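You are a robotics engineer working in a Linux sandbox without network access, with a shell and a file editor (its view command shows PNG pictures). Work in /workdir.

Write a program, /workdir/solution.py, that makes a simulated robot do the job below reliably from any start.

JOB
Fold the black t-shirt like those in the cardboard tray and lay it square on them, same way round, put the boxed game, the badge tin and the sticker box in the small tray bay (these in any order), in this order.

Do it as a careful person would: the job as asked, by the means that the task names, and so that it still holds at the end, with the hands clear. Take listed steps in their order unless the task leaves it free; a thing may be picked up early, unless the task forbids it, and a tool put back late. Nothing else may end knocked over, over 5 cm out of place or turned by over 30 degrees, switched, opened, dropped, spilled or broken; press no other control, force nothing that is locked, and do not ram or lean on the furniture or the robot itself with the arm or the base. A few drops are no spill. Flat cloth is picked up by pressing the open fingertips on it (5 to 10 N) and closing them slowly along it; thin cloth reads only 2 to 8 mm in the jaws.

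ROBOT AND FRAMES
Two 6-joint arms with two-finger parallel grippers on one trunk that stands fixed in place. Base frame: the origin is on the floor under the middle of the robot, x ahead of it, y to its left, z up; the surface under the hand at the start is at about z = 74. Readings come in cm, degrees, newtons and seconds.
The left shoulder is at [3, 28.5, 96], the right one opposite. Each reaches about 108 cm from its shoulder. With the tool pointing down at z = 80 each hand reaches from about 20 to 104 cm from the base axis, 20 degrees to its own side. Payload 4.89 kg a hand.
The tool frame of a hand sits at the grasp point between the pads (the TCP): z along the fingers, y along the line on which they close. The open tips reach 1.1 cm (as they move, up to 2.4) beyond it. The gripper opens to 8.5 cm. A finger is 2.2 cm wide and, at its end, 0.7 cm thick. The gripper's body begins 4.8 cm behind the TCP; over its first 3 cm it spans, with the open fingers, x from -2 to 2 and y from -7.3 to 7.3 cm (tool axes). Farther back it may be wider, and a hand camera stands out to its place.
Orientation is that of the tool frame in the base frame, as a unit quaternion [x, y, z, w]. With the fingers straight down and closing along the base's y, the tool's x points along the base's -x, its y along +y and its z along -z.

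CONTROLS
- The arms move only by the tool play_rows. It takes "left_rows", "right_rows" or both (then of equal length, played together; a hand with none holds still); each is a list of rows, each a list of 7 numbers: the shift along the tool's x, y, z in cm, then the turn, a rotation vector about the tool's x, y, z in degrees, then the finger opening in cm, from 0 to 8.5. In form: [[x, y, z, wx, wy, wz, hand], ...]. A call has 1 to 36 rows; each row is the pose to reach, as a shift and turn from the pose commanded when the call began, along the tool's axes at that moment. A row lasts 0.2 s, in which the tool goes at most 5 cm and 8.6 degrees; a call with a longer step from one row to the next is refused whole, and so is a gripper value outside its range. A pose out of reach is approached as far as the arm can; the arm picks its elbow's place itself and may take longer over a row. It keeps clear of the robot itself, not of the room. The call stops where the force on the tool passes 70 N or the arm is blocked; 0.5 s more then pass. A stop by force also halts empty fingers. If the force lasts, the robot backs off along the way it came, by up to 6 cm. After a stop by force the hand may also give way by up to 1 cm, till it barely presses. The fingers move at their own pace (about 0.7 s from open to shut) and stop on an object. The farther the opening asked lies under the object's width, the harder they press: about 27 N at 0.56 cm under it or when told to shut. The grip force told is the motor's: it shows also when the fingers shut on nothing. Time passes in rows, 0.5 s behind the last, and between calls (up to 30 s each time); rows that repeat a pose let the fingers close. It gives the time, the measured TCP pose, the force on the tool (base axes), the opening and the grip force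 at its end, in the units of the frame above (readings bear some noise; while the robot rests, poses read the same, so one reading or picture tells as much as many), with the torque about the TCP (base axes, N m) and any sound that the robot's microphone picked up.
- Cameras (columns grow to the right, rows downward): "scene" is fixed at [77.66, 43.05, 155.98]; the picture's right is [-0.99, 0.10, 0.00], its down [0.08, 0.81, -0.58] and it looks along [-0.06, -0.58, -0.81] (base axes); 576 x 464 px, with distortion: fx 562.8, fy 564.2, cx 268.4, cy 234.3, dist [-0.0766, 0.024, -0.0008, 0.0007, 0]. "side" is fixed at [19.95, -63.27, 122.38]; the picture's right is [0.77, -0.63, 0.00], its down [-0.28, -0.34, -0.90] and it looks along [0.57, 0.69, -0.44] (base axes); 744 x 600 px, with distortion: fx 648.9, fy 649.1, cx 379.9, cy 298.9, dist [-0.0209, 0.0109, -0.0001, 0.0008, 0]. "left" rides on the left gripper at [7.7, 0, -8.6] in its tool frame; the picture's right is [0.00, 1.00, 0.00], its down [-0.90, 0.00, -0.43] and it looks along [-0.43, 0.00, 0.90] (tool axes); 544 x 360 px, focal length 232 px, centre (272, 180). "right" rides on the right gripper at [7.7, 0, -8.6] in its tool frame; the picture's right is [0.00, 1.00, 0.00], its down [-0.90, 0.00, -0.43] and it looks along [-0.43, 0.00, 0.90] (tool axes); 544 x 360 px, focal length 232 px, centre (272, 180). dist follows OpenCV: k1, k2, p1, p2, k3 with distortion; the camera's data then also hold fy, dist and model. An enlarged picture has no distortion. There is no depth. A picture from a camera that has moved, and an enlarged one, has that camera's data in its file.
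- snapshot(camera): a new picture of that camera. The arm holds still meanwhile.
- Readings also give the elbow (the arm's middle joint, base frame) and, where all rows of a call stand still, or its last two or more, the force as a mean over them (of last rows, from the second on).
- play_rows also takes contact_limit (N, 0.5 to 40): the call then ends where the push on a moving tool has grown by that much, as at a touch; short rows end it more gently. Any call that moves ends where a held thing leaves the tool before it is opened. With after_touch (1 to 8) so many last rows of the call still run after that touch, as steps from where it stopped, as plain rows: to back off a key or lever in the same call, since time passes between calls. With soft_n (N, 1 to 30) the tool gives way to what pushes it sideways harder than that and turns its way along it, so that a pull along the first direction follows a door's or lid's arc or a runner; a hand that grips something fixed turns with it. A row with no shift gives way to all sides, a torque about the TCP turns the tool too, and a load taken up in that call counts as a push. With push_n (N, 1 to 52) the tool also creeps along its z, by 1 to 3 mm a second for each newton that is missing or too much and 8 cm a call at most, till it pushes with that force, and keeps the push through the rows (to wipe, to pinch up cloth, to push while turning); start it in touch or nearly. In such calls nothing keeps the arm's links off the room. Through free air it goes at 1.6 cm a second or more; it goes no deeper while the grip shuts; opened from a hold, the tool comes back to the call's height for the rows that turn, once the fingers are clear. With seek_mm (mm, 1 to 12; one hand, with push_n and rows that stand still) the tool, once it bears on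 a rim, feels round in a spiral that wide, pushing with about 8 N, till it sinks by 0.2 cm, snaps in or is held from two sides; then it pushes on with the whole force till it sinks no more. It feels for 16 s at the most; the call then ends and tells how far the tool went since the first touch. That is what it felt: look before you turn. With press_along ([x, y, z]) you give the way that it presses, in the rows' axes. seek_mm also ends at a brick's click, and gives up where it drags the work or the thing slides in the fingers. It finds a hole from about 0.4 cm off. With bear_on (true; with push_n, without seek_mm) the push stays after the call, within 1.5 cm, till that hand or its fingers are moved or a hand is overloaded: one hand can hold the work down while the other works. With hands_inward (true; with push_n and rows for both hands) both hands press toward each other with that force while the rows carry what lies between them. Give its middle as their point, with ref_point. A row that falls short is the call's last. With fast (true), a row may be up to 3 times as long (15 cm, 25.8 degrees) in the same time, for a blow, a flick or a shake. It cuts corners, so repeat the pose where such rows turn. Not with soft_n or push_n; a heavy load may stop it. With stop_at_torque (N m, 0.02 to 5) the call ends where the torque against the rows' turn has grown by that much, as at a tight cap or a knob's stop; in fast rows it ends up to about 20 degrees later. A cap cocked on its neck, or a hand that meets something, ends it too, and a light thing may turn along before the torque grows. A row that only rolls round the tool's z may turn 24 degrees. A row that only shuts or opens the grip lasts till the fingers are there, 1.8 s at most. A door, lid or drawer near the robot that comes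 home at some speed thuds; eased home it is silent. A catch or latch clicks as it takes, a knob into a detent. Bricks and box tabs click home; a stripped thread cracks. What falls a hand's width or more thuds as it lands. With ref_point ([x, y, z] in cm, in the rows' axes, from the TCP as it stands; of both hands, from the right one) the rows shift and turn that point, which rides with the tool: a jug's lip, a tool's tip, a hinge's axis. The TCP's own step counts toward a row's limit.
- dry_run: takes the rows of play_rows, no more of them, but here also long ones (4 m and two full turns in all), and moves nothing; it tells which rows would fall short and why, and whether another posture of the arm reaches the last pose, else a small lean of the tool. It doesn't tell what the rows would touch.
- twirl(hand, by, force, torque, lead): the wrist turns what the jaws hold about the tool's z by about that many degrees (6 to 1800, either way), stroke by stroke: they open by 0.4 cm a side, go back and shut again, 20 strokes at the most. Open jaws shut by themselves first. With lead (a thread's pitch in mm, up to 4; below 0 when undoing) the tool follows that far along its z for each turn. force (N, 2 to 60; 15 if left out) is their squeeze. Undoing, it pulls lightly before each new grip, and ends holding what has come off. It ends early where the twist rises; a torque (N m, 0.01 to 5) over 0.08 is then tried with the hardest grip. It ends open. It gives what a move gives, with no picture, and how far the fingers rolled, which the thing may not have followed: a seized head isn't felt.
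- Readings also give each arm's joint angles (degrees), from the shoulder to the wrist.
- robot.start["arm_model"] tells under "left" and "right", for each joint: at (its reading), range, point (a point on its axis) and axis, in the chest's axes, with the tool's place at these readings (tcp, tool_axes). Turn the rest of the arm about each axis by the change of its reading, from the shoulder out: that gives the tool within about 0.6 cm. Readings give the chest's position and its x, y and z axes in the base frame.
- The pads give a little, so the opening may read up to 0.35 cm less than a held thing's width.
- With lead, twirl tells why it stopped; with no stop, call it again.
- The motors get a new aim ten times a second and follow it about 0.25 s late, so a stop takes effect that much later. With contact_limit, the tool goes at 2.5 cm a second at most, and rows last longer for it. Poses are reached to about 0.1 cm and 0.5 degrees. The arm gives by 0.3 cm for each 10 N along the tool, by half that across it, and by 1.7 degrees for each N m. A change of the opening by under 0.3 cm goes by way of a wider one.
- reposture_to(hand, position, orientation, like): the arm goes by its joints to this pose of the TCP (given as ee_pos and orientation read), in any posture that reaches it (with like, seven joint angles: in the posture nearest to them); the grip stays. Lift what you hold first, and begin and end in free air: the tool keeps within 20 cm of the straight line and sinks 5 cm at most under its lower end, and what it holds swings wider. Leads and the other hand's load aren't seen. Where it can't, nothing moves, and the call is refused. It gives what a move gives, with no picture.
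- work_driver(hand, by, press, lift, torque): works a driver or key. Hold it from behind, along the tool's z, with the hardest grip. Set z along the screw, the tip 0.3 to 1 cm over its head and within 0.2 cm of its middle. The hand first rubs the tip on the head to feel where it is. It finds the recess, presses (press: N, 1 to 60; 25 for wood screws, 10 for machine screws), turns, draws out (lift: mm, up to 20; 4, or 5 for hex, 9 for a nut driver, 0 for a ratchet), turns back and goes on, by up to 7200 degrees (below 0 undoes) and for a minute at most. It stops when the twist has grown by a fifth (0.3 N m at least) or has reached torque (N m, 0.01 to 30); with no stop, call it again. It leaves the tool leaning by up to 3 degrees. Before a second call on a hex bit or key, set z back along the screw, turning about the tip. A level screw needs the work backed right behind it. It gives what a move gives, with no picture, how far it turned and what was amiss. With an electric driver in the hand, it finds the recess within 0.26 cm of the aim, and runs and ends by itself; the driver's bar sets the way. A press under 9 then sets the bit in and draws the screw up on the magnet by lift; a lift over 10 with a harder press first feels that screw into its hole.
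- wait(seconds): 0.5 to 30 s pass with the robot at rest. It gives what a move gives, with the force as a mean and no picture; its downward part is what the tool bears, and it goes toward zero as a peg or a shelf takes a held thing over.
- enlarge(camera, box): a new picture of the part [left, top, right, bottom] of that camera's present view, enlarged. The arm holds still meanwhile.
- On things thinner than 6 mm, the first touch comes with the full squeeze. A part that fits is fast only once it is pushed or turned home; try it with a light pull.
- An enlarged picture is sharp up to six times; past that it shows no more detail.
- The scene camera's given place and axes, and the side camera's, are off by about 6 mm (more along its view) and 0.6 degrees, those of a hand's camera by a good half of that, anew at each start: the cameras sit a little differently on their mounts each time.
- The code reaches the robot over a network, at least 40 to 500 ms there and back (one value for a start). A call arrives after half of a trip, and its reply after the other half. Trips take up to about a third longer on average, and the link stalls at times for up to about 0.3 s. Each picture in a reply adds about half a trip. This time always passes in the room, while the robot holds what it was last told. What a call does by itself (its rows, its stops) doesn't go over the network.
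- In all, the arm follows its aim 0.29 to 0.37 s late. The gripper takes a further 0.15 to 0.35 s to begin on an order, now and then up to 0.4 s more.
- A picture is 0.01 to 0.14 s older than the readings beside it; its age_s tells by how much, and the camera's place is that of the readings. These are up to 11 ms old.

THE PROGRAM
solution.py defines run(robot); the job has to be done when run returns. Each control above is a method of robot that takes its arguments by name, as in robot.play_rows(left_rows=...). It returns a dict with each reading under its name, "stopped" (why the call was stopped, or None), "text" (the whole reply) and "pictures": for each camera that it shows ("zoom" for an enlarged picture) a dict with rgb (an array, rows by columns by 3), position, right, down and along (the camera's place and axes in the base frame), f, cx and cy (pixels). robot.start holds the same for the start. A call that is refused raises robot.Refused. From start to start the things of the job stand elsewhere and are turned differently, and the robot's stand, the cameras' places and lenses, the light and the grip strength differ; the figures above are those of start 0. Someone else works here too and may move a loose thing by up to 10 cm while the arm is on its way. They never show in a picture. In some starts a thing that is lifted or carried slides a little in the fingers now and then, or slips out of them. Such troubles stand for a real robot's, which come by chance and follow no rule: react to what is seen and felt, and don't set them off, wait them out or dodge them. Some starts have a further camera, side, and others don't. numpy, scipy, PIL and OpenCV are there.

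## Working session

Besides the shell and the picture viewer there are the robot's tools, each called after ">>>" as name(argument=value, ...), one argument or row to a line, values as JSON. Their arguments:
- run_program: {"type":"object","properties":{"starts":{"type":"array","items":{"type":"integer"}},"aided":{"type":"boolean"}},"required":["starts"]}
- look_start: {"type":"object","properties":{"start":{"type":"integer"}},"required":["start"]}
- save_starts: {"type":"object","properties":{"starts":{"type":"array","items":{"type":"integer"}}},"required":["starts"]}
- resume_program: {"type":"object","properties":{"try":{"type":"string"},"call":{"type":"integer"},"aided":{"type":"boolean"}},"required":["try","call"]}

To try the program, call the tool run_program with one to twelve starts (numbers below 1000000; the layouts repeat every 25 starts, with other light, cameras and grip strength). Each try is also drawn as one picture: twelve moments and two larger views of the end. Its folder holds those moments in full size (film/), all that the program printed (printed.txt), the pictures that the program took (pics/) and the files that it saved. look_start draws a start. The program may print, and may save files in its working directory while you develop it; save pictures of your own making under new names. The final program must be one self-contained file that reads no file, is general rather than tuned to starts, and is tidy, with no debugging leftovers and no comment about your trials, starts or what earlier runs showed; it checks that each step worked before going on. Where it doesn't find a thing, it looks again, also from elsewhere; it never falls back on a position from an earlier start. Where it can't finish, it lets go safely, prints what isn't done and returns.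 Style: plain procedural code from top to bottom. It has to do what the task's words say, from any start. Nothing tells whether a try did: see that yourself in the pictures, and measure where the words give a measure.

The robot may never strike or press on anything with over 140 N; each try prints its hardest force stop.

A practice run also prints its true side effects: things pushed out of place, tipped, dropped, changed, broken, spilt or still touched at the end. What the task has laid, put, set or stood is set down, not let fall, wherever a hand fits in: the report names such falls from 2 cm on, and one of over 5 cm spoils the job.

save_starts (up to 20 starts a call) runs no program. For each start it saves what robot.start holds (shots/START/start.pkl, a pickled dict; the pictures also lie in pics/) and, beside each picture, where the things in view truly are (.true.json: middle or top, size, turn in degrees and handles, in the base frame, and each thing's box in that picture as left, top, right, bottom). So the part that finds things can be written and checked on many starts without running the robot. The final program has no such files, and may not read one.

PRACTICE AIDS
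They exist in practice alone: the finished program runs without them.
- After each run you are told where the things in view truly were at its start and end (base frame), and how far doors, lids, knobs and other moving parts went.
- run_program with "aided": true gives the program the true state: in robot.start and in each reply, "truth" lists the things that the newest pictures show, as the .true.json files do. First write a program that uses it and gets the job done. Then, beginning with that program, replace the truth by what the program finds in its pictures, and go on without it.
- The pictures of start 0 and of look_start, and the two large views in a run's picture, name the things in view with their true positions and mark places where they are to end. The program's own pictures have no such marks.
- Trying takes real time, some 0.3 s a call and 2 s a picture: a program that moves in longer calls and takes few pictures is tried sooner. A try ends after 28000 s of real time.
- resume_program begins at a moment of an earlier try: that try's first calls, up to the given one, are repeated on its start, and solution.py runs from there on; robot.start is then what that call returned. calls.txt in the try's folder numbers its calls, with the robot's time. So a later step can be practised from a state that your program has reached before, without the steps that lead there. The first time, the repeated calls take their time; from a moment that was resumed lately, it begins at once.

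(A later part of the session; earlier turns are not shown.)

```bash
cd /workdir && sed -n 401,760p dev/act.py
```

```text
def pinch_far_end(robot, shirt, pose, depth, opening, sweep=0.0, tilt=0.0):
    """Pinches up both corners of the shirt's far end; gives the spots held, as seen from the pose, or None."""
    def end_at(across):
        return edge_at(shirt, pose + (0, 0, 90), across, -1)

    left, right = (edge_at(shirt, pose, end_at(4 * side) - 3.5, side) for side in (1, -1))
    middle, half = (left - right) / 2, max(5.6, (left + right) / 2 - 1.9)
    spots, grips = {}, {}
    for hand, side in SIDES.items():
        across, end = middle + side * half, end_at(middle + side * (half - 1))
        corner = placed((end - depth, across), pose)
        yaw = pose[2] - side * (90 if lean_of(pinching_tool(hand, corner, pose[2] - 90 * side)) < 7 else 62)
        turn = pinching_tool(hand, corner, yaw, splay(half))
        inward = towards(yaw - 90 * side)
        end -= inset(corner - sweep * inward, inward, opening)
        spots[hand] = np.array([end - depth - lean_of(turn) / 30, across])
        grips[hand] = (placed(spots[hand], pose), tilted(tilt, pose[2] + 180) * turn, sweep * inward)
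        log('far end', hand, end, left, right, spots[hand], lean_of(turn))  #DBG
    return spots if pinch(robot, shirt, grips, opening, hover=7) else None


def fold_in_half(robot, shirt, axis):
    """Takes the hem over to the shoulders."""
    for depth, opening in ((1.0, 4.5), (2.0, 5.0), (2.8, 5.4)):
        spots = pinch_far_end(robot, shirt, axis, depth, opening)
        if spots:
            break
        shirt = look_again(robot, shirt)
    else:
        raise Trouble("the hem could not be picked up")
    shift = np.mean([side * edge_at(shirt, axis, along, side) for along in (6, 9, 12) for side in (1, -1)]) \
        - np.mean([spot[1] for spot in spots.values()])
    cramped = float(np.interp(axis[0], [24, 36], [1.0, 0.2]))
    routes = {hand: [] for hand in HANDS}
    for hand, lean, lean_to in zip(HANDS, (30, 32), (200, 170)):
        way = np.array([2 * (FOLDED_LENGTH - spots[hand][0]) + 1.8 * cramped, shift])
        last = tool(axis[2] - 90 * SIDES[hand], cramped * lean, axis[2] + lean_to)
        change = (last * turn_of(hand).inv()).as_rotvec()
        for part, height in ((0.12, 6.5), (0.33, 12), (0.55, 14), (0.82, 9), (1.0, 2.0)):
            point = at(placed(spots[hand] + part * way, axis), height)
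            routes[hand].append(tip_pose(point, Rot.from_rotvec(part * change) * turn_of(hand), 0))
    carry(robot, routes, 3.0)
    let_go(robot, {hand: -2.5 * towards(axis[2]) for hand in HANDS}, 3.0)


def lay_on_stack(robot, angle, stack):
    """Lifts the folded shirt by its fold and lays it on the others collar first, which turns its front up."""
    for depth, opening, sweep in ((3.0, 5.2, 2.4), (3.0, 5.8, 1.6), (2.0, 6.0, 0)):
        shirt = look_at_shirt(robot)[1]
        pose, length, width = box_of(shirt, np.append(GRID[shirt].mean(axis=0), angle))
        log('packet', pose, length, width, area_of(shirt))  #DBG
        if not (19 < length < 27 and 14.5 < width < 23):
            raise Trouble("the fold did not come out square")
        spots = pinch_far_end(robot, shirt, pose, depth, opening, sweep, 8)
        if spots:
            break
    else:
        raise Trouble("the folded shirt could not be picked up")
    hang = (length + spots["left"][0] + spots["right"][0]) / 2
    half = (spots["left"][1] - spots["right"][1]) / 2

    def route(where, flip, steps):
        routes = {hand: [] for hand in HANDS}
        for hand, (ahead, height, lean) in itertools.product(HANDS, steps):
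            point = at(placed(spots[hand] * (flip, 1) + (ahead, 0), where), height)
            yaw = where[2] - 90 * SIDES[hand]
            turn = tilted(lean, where[2]) * tilted(splay(half), yaw) * reaching_tool(hand, point, yaw)
            routes[hand].append(tip_pose(point, turn, 0))
        return routes

    lift = route(pose, 1, [(0, 6, 0), (-2, hang + 9, 0)])
    over = route(stack, -1, [(hang + 2, hang + 9, 0)] * 4)
    carry(robot, {hand: lift[hand] + over[hand] for hand in HANDS})
    dbg_drop(robot, 'packet', HANDS)  #DBG
    dbg_drop(robot, 'packet1', HANDS[:1])  #DBG
    carry(robot, route(stack, -1, [(hang + 2, STACK_HEIGHT + hang + 1, 0), (hang - 1, STACK_HEIGHT + hang - 4, 0),
                                   (11, STACK_HEIGHT + 11, 4), (4, STACK_HEIGHT + 5, 8),
                                   (-0.6, STACK_HEIGHT + 1.3, 8)]), 2.5)
    let_go(robot, {hand: -1.5 * towards(stack[2]) for hand in HANDS}, 3.5)


def take_off_tray(robot, stack):
    """Takes the shirt back to the mat if it lies on the tray."""
    for _ in range(3):
        shirt = shirt_in(look_with(robot, "right", on_mat(23, 0), 72, 8))
        if shirt is not None and area_of(shirt) > 180:
            return
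        pile = stack_in(look_with(robot, "left", state["tray"][:2], 62, 6), state["tray"], STACK_HEIGHT)
        loose = pile & ~rectangle(stack, STACK_LENGTH + 2, TRAY_WIDTH)
        if shirt is None:
            shirt = loose if area_of(loose) > 40 else rectangle(stack, 10, 10)
        bring_to_middle(robot, shirt, STACK_HEIGHT + 3)


def fold_shirt(robot):
    """Folds the shirt and lays it on the others; begins again if it slips or does not come out neat."""
    for goes_left in (3, 2, 1, 0):
        stack = None
        try:
            shirt, axis, length = lay_flat(robot)
            fold_in_half(robot, fold_sides(robot, shirt, axis, length), axis)
            stack = look_at_stack(robot)
            lay_on_stack(robot, axis[2], stack)
            if lies_square(look_with(robot, "left", stack[:2], 43, 6), state["tray"], stack):
                if goes_left == 3 and FORCE('unsquare'): raise Trouble('forced')  #DBG
                return
            raise Trouble("it did not come to lie square on the others")
        except Trouble as trouble:
            log('TROUBLE', trouble)  #DBG
            put_cloth_down(robot)
            if state["now"]["t"] > CAP: raise  #DBG
            if not goes_left:
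                raise
            print("Beginning the t-shirt again:", trouble)
        if stack is not None:
            take_off_tray(robot, stack)


# ---------------------------------------------------------------- filling the small bay

def look_at_things(robot):
    """Finds the small things; gives for each its pose and its size as it stands or lies."""
    things, misses = {}, dict.fromkeys(SIZES, np.inf)
    for along, across in ((26, 0), (26, 18), (26, -18), (20, 8), (32, -8)):
        target = placed((along, across), state["tray"])
        picture = look_with(robot, "left" if target[1] > 0 else "right", target, 44, 20)
        for name in SIZES:
            found = find_thing(name, picture, placed((24, 0), state["tray"]), 34)
            if found and found[2] < misses[name]:
                things[name], misses[name] = found[:2], found[2]
        if max(misses.values()) < 0.27:
            break
    return things


def look_down_on(robot, target):
    """A picture from straight above the target, in which nothing near it is hidden."""
    hand = "left" if target[1] > 0 else "right"
    yaw = outward(hand, target) + (-125 if hand == "left" else 125)
    turn = tool(yaw, -10.6, yaw)
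    goal = (at(target, 35) - turn.apply(CAMERA_ON_TOOL), turn, 8.5)
    go_to(robot, {other: goal if other == hand else parked(other) for other in HANDS})
    return view(robot, hand)


def corners_in_bay(name, pose, size):
    """For each corner of a thing, whether it is within the small bay."""
    corners = seen_from(footprint(name, pose, size), state["tray"]) - (BAY_MIDDLE, 0)
    return (np.abs(corners) < (BAY_LENGTH / 2 + 0.6, BAY_WIDTH / 2 + 0.6)).all(axis=1)


def room_round(name, things, picture):
    """Maps of the distance from a place near this thing to any other thing, and to those that may be tall."""
    maps = np.nan_to_num(plan_view(picture, 2.5))
    eye, height = picture["position"][:2], picture["position"][2] - TABLE

    def at_level(mask, level):
        return sample(mask.astype(np.float32), eye + (GRID - eye) * (height - level) / (height - 2.5)) > 0.5

    edges = np.sqrt(np.sum(np.square(np.gradient(maps, CELL, axis=(1, 2))), axis=(0, 1))) > 0.22
    edges &= shrunk(maps[2] != 0, 0.75) & at_level((np.abs(GRID - state["mat"][1]) > 1.3).all(axis=2), 0)
    for place, extent in things.values():
        for level in np.linspace(0, extent[2], 4):
            edges &= ~at_level(rectangle(place, extent[0] + 1.6, extent[1] + 1.6), level)
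    _, labels, stats, _ = cv2.connectedComponentsWithStats(edges.astype(np.uint8))
    edges &= stats[labels, 2:4].max(axis=2) * CELL > 3.5
    tall = edges & ~rectangle(state["tray"], TRAY_LENGTH + 4, TRAY_WIDTH + 4)
    tall = sample(tall.astype(np.float32), eye + (GRID - eye) * (height - 2.5) / (height - 8)) > 0.5
    edges |= cardboard_in(picture, TRAY_HEIGHT) & rectangle(state["tray"], TRAY_LENGTH + 2, TRAY_WIDTH + 2)
    for other, (place, extent) in things.items():
        if other != name:
            edges |= rectangle(place, *extent[:2])
            tall |= rectangle(place, *extent[:2]) & (extent[2] > 4)
    i, j = ((eye - MAP_FROM) / CELL).astype(int)  #DBG
    dbg_save('room', np.dstack([edges, tall, np.clip(maps[2] + 1.5, 0, 2) / 2])[i - 60:i + 60, j - 60:j + 60] * 255.0)  #DBG
    return -depth_map(edges), -depth_map(tall)


def strain(hand, waypoint):
    """A cost that rises steeply as a waypoint nears the ends of the arm's reach and of its wrist's travel."""
    stretch, roll = arm_at(hand, *waypoint[:2])
    return 3 * max(0, stretch - 79) ** 2 + 0.005 * abs(roll) + max(0, abs(roll) - 155) ** 2


def slots_for(size, placed_things):
    """The three best places in the bay for a thing of this size, with their costs: near an end, a gap all round."""
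    spans = [seen_from(corners, state["tray"])[:, 1] for corners in placed_things]

    def cost(across):
        gap = min([BAY_WIDTH / 2 - abs(across)] + [max(span.min() - across, across - span.max()) for span in spans]) \
            - max(size[:2]) / 2
        return 50 * max(0, 1.0 - gap) ** 2 + 2 * abs(gap - 2.0) - 0.5 * abs(across)

    return [(cost(across), placed((BAY_MIDDLE, across), state["tray"]))
            for across in sorted(np.arange(-9, 9.1, 0.5), key=cost)[:3]]


def plan_transfer(name, things, rooms, failed):
    """The best way to take a thing to a free part of the bay: (hand, yaw, lean, width, slot, yaw there)."""
    pose, size = things[name]
    taken = [footprint(other, *thing) for other, thing in things.items()
             if other != name and corners_in_bay(other, *thing).any()]
    slots = [(cost + passes_tall_thing(name, things, slot), slot) for cost, slot in slots_for(size, taken)]
    if size == TIN_ON_EDGE:
        ways = [(pose[2] + turn, size[0]) for turn in (90, 270)]
    elif name == "badge tin":
        ways = [(yaw, size[0]) for yaw in range(0, 360, 20)]
    else:
        ways = [(pose[2] + 90 * k, size[1 - k % 2]) for k in range(4) if size[1 - k % 2] < 6]
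    plans = []
    for hand, (yaw, width), lean in itertools.product(HANDS, ways, (0, 10, -10, 20, -20, -32)):
        grip = np.append(pose[:2], yaw)
        fingers = placed([(x, y * (width / 2 + 1.7)) for x in (-1, 1) for y in (-1, 1)], grip)
        body = placed([(x, y) for x in (-1.5, 1.5) for y in (-7, -4.5, 4.5, 7)] + [(-9, -2), (-9, 2)], grip)
        cost = np.sum(np.maximum(0, 1.5 - sample(rooms[0], fingers)) ** 2) * (size[2] < 6) \
            + np.sum(np.maximum(0, 2.0 - sample(rooms[1], fingers)) ** 2) \
            + np.sum(np.maximum(0, 2.5 - sample(rooms[1], body)) ** 2) * (0.5 if size[2] < 6 else 0.0) \
            + 0.1 * abs(lean) + 0.5 * width + 9 * sum(abs(wrap(yaw - bad, 180)) < 30 for bad in failed) \
            + strain(hand, tip_pose(at(pose, size[2] + 5), gripping_tool(yaw, lean), width))
        for (slot_cost, slot), there in itertools.product(slots, state["tray"][2] + np.array([90, -90])):
            camera = slot - CAMERA_ON_TOOL[0] * towards(there)
            under_camera = sum(np.linalg.norm(camera - corners.mean(axis=0)) < 5 for corners in taken)
            plans.append((cost + slot_cost + 3 * under_camera + 0.02 * np.linalg.norm(slot - pose[:2])
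                          + strain(hand, tip_pose(at(slot, 12), gripping_tool(there, lean), width)),
                          (hand, yaw, lean, width, slot, there)))
    log('plan', name, min(plans, key=lambda plan: plan[0])[0], *min(plans, key=lambda plan: plan[0])[1])  #DBG
    return min(plans, key=lambda plan: plan[0])[1]


def load_on(robot, hand):
    return -note(robot.wait(seconds=1.5))[hand + "_ft_force"][2]


def lower(robot, hand):
    """Lowers what the hand holds till it stands; gives the height of the fingertips."""
    move(robot, {hand: [here(hand, (0, 0, min(0, TABLE + 0.6 - tips_of(hand)[2])))]}, 0.3, contact_limit=2.5)
    return tips_of(hand)[2] - TABLE


def release(robot, hand):
    let_go(robot, {hand: (0, 0)}, min(8.5, width_of(hand) + 1.8))


def pick_up(robot, hand, spot, turn, height, width, opening):
    """Grips a thing and raises it a little; tells whether the hand holds it, and it alone."""
    move(robot, {hand: [tip_pose(at(spot, height) - turn.apply([0, 0, 9.5 - height]), turn, opening)] * 2}, 3.0)
    empty = load_on(robot, hand)
    if move(robot, {hand: [(*tip_pose(at(spot, height), turn, width)[:2], opening)]}, 0.5, contact_limit=4):
        move(robot, {hand: [here(hand, (0, 0, 0.8))]})
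    if tips_of(hand)[2] < TABLE + height + TRAY_HEIGHT:
        move(robot, {hand: [here(hand, opening=width + 0.6), here(hand, opening=0), here(hand, opening=0)]})
        if abs(width_of(hand) - width) < 0.7:
            move(robot, {hand: [here(hand, (0, 0, 1.5))]}, 1.0)
            load = load_on(robot, hand) - empty
            log('load', load, empty)  #DBG
            if load < 2.8 and holds(hand):
                return True
            lower(robot, hand)
    let_go(robot, {hand: (0, 0)}, opening)
    return False


def passes_tall_thing(name, things, slot):
    """Whether the way from a thing to the slot leads close by another thing that stands higher than the tray's rim."""
    way = np.linspace(things[name][0][:2], slot, 30)
    return any(size[2] > 4 and (np.abs(seen_from(way, pose)) < np.array(size[:2]) / 2 + 4.2).all(axis=1).any()
               for other, (pose, size) in things.items() if other != name)


def put_in_bay(robot, name, things, failed):
    """One go at taking a thing to the bay; it gives up early if the thing is not where it was seen."""
    picture = look_down_on(robot, things[name][0][:2])
    found = find_thing(name, picture, things[name][0][:2], 4)
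    if not found:
        return
    pose, size = things[name] = found[:2]
    hand, yaw, lean, width, slot, there = plan_transfer(name, things, room_round(name, things, picture), failed)
    hover = tip_pose(at(pose, max(10, size[2] + 4)), gripping_tool(yaw, lean), 8.5)
    go_to(robot, {other: hover if other == hand else parked(other) for other in HANDS})
    found = find_thing(name, wide_view(robot, hand), pose[:2], 14)
    if not found or np.linalg.norm(found[0][:2] - pose[:2]) > 2.5:
        return
    spot, opening = found[0][:2], min(8.5, width + 2.2 + 0.5 * len(failed))
    turn = gripping_tool(yaw + wrap(found[0][2] - pose[2], 90) * (name != "badge tin"), lean)
    if not pick_up(robot, hand, spot, turn, max(1.0, size[2] - 2.8), width, opening):
        failed.append(yaw)
        return
    height = tips_of(hand)[2] - TABLE
    lift = 8.3 if passes_tall_thing(name, things, slot) else 3.0
    log('lift', lift)  #DBG
    raised = here(hand, (0, 0, lift))
    over, near = ((*tip_pose(at(slot, height + up), gripping_tool(there, lean), width)[:2], 0) for up in (lift, 2.5))
    try:
        dbg_item_drop(robot, name, hand, raised, over)  #DBG
        carry(robot, {hand: [raised, raised, over, over, near]}, 2.5)
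        if lower(robot, hand) > size[2] + BAY_FLOOR:
            carry(robot, {hand: [over, raised]}, 2.5)
            lower(robot, hand)
    except Trouble:
        if holds(hand):
            lower(robot, hand)
    release(robot, hand)


def fill_bay(robot):
    """Puts the small things in the bay one by one; gives the names of those that are not there in the end."""
    tried = {name: [] for name in SIZES}
    goes = {name: 0 for name in SIZES}
    while True:
        look_at_tray(robot)
        things = look_at_things(robot)
        missing = [name for name in SIZES if name not in things or not corners_in_bay(name, *things[name]).all()]
        waiting = [name for name in missing if name in things and goes[name] < 6]
        if not waiting:
            return missing
        name = min(waiting, key=lambda name: goes[name] // 2)
        goes[name] += 1
        put_in_bay(robot, name, things, tried[name])


# ---------------------------------------------------------------- the job

def stand_clear(robot):
    """Sets down whatever is still held, and raises the open hands."""
    for hand in HANDS:
        if holds(hand):
            lower(robot, hand)
            release(robot, hand)
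    go_to(robot, {hand: here(hand, (0, 0, max(0, TABLE + 25 - tips_of(hand)[2])), 8.5) for hand in HANDS})


def run(robot):
    set_up(robot)
    undone = ["the t-shirt folded and laid on the others"] + [f"the {name} put in the small bay" for name in SIZES]
    try:
        find_mat(robot)
        look_at_tray(robot)
        fold_shirt(robot)
        undone.pop(0)
        undone = [f"the {name} put in the small bay" for name in fill_bay(robot)]
    except (Trouble, robot.Refused) as trouble:
        print("Stopped:", trouble)
    stand_clear(robot)
    if undone:
        print("Not done:", "; ".join(undone))
```

View /workdir/runs/025_start515/film.png

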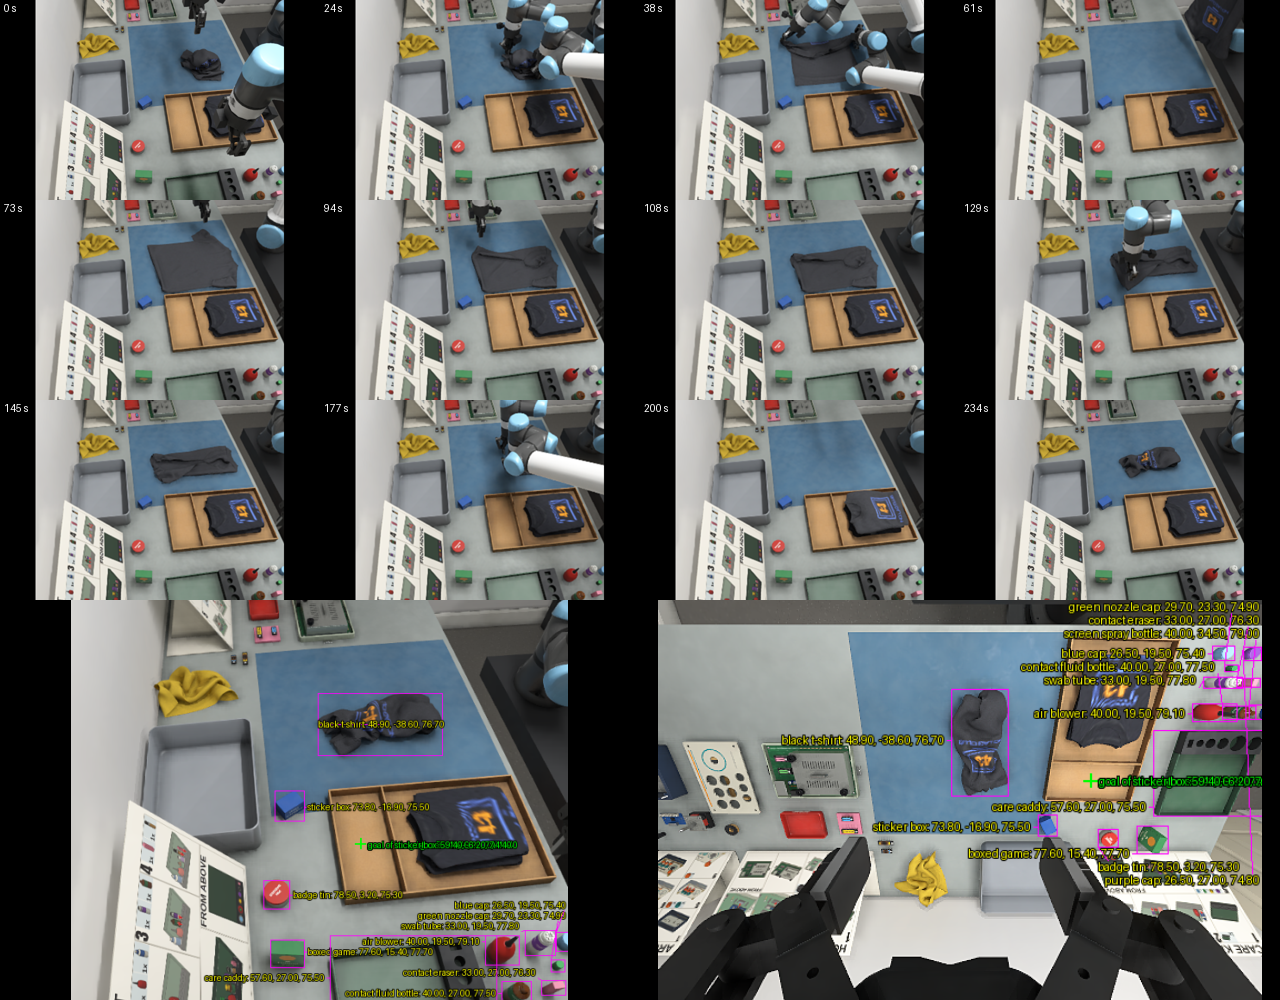

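```bash
cd /workdir && cat runs/025_start515/calls.txt | cut -c1-200 | head -30; cat runs/025_start515/log.txt | cut -c1-250 | head -40; sed -n 78,96p runs/024_start515/calls.txt | cut -c1-160
```

```text
1 1.8 s play_rows
2 1.9 s enlarge
3 3.8 s play_rows
4 3.8 s enlarge
5 5.7 s play_rows
6 5.8 s enlarge
7 6.1 s dry_run
8 6.2 s dry_run
9 8.8 s play_rows
10 8.9 s snapshot
11 9.1 s snapshot
12 15.1 s play_rows
13 23.9 s play_rows
14 26.4 s play_rows
15 29.6 s play_rows
16 33.9 s play_rows
17 38.1 s play_rows
18 40.7 s play_rows
19 43.6 s play_rows
20 43.7 s enlarge
21 46.3 s play_rows
22 46.4 s snapshot
23 46.6 s snapshot
24 51.2 s play_rows
25 56.0 s play_rows
26 61.4 s play_rows
27 66.2 s play_rows
28 68.3 s play_rows
29 70.8 s play_rows
30 70.9 s enlarge
[go_to] t=196.1 real=1309 n=5 l:[44.5, 21.3, 36.1] e0.3 F[-0.7, 1.3, -0.6] w8.46 g0.1 r:[42.7, -44.2, 61.8] e0.5 F[0.7, 0.3, -0.4] w8.49 g0.0 
PIC 1 look_with
[go_to] t=198.0 real=1314 n=5 l:[43.7, -5.3, 51.5] e0.5 F[0.4, -0.5, -1.2] w8.46 g0.1 r:[43.8, -46.6, 35.9] e0.4 F[-0.3, -0.8, -0.5] w8.49 g0.1 
PIC 2 look_with
[go_to] t=200.0 real=1318 n=5 l:[44.4, 21.5, 35.9] e0.3 F[0.2, 0.4, 0.0] w8.46 g0.1 
[go_to] t=202.0 real=1321 n=6 r:[37.4, -6.7, 16.5] e0.6 F[0.0, 0.0, 0.9] w5.0 g0.0 
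PIC 3 <genexpr>
bare 0.0
[pinch] t=207.8 real=1345 n=31 r:[38.1, -6.4, 5.7] e4.7 F[0.6, -0.8, 5.3] w5.02 g0.5 stopped in row 25 (right hand): the force on the tool changed by as much as was asked; the commanded pose now lies on the row's line, as far along as the tool got
[pinch] t=216.1 real=1419 n=10 r:[38.1, -6.3, 5.5] e0.2 F[-1.2, -0.6, 6.1] w0.61 g19.4 
[bring_to_middle] t=217.1 real=1429 n=1 r:[38.1, -6.4, 6.1] e0.2 F[-1.2, 0.0, 0.2] w0.61 g19.0 
[bring_to_middle] t=219.5 real=1444 n=8 r:[38.1, -6.3, 10.1] e0.1 F[0.3, -0.2, -0.3] w0.61 g19.4 
[carry] t=222.9 real=1460 n=13 r:[37.9, -6.4, 46.1] e0.2 F[-0.3, -0.1, 0.3] w0.61 g18.7 
[put_cloth_down] t=229.1 real=1492 n=27 r:[54.6, -38.7, 3.9] e0.4 F[0.5, 0.4, 0.5] w0.61 g18.9 
[let_go] t=231.4 real=1504 n=5 r:[54.6, -38.6, 11.5] e0.1 F[1.1, -0.3, 0.9] w4.04 g0.1 
[go_to] t=233.6 real=1506 n=7 r:[42.3, -44.6, 62.2] e0.2 F[-1.2, -0.4, 0.1] w8.52 g0.1 
PIC 4 look_with
PIC 5 look_with
   TRUE [[43.1, -36.4, 74.2], [44.6, -39.4, 74.1], [58.3, -37.0, 76.7], [58.5, -37.8, 76.0]] [62.4, -37.5, 75.5] 0.24 81.1
78 170.4 s enlarge
79 173.3 s play_rows
80 173.4 s snapshot
81 173.6 s snapshot
82 177.0 s play_rows
83 180.4 s play_rows
84 185.6 s play_rows
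85 189.6 s play_rows
86 192.0 s play_rows
87 194.1 s play_rows
88 194.2 s enlarge
89 196.0 s play_rows
90 196.1 s enlarge
91 198.3 s play_rows
92 198.4 s enlarge
93 201.6 s play_rows
94 201.7 s enlarge
95 204.9 s play_rows
96 205.0 s snapshot
```

```bash
cd /workdir && for f in core see act; do cp dev/$f.py dev/${f}_025.py; done && dev/final.sh && python -c "import ast;ast.parse(open('solution.py').read())" && md5sum solution.py && grep -n '#' solution.py | grep -v '# -----' | head; tail -20 solution.py
```

```text
1326 lines; long: [] dbg: [] 3 blanks: 0
unused top: ['run']
fold_shirt unused set() missing {'trouble'} shadows set()
run unused set() missing {'trouble'} shadows set()
7fdaecfff0ceb4227364caf2e0c33ed8  solution.py
        if holds(hand):
            lower(robot, hand)
            release(robot, hand)
    go_to(robot, {hand: here(hand, (0, 0, max(0, TABLE + 25 - tips_of(hand)[2])), 8.5) for hand in HANDS})


def run(robot):
    set_up(robot)
    undone = ["the t-shirt folded and laid on the others"] + [f"the {name} put in the small bay" for name in SIZES]
    try:
        find_mat(robot)
        look_at_tray(robot)
        fold_shirt(robot)
        undone.pop(0)
        undone = [f"the {name} put in the small bay" for name in fill_bay(robot)]
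    except (Trouble, robot.Refused) as trouble:
        print("Stopped:", trouble)
    stand_clear(robot)
    if undone:
        print("Not done:", "; ".join(undone))
```

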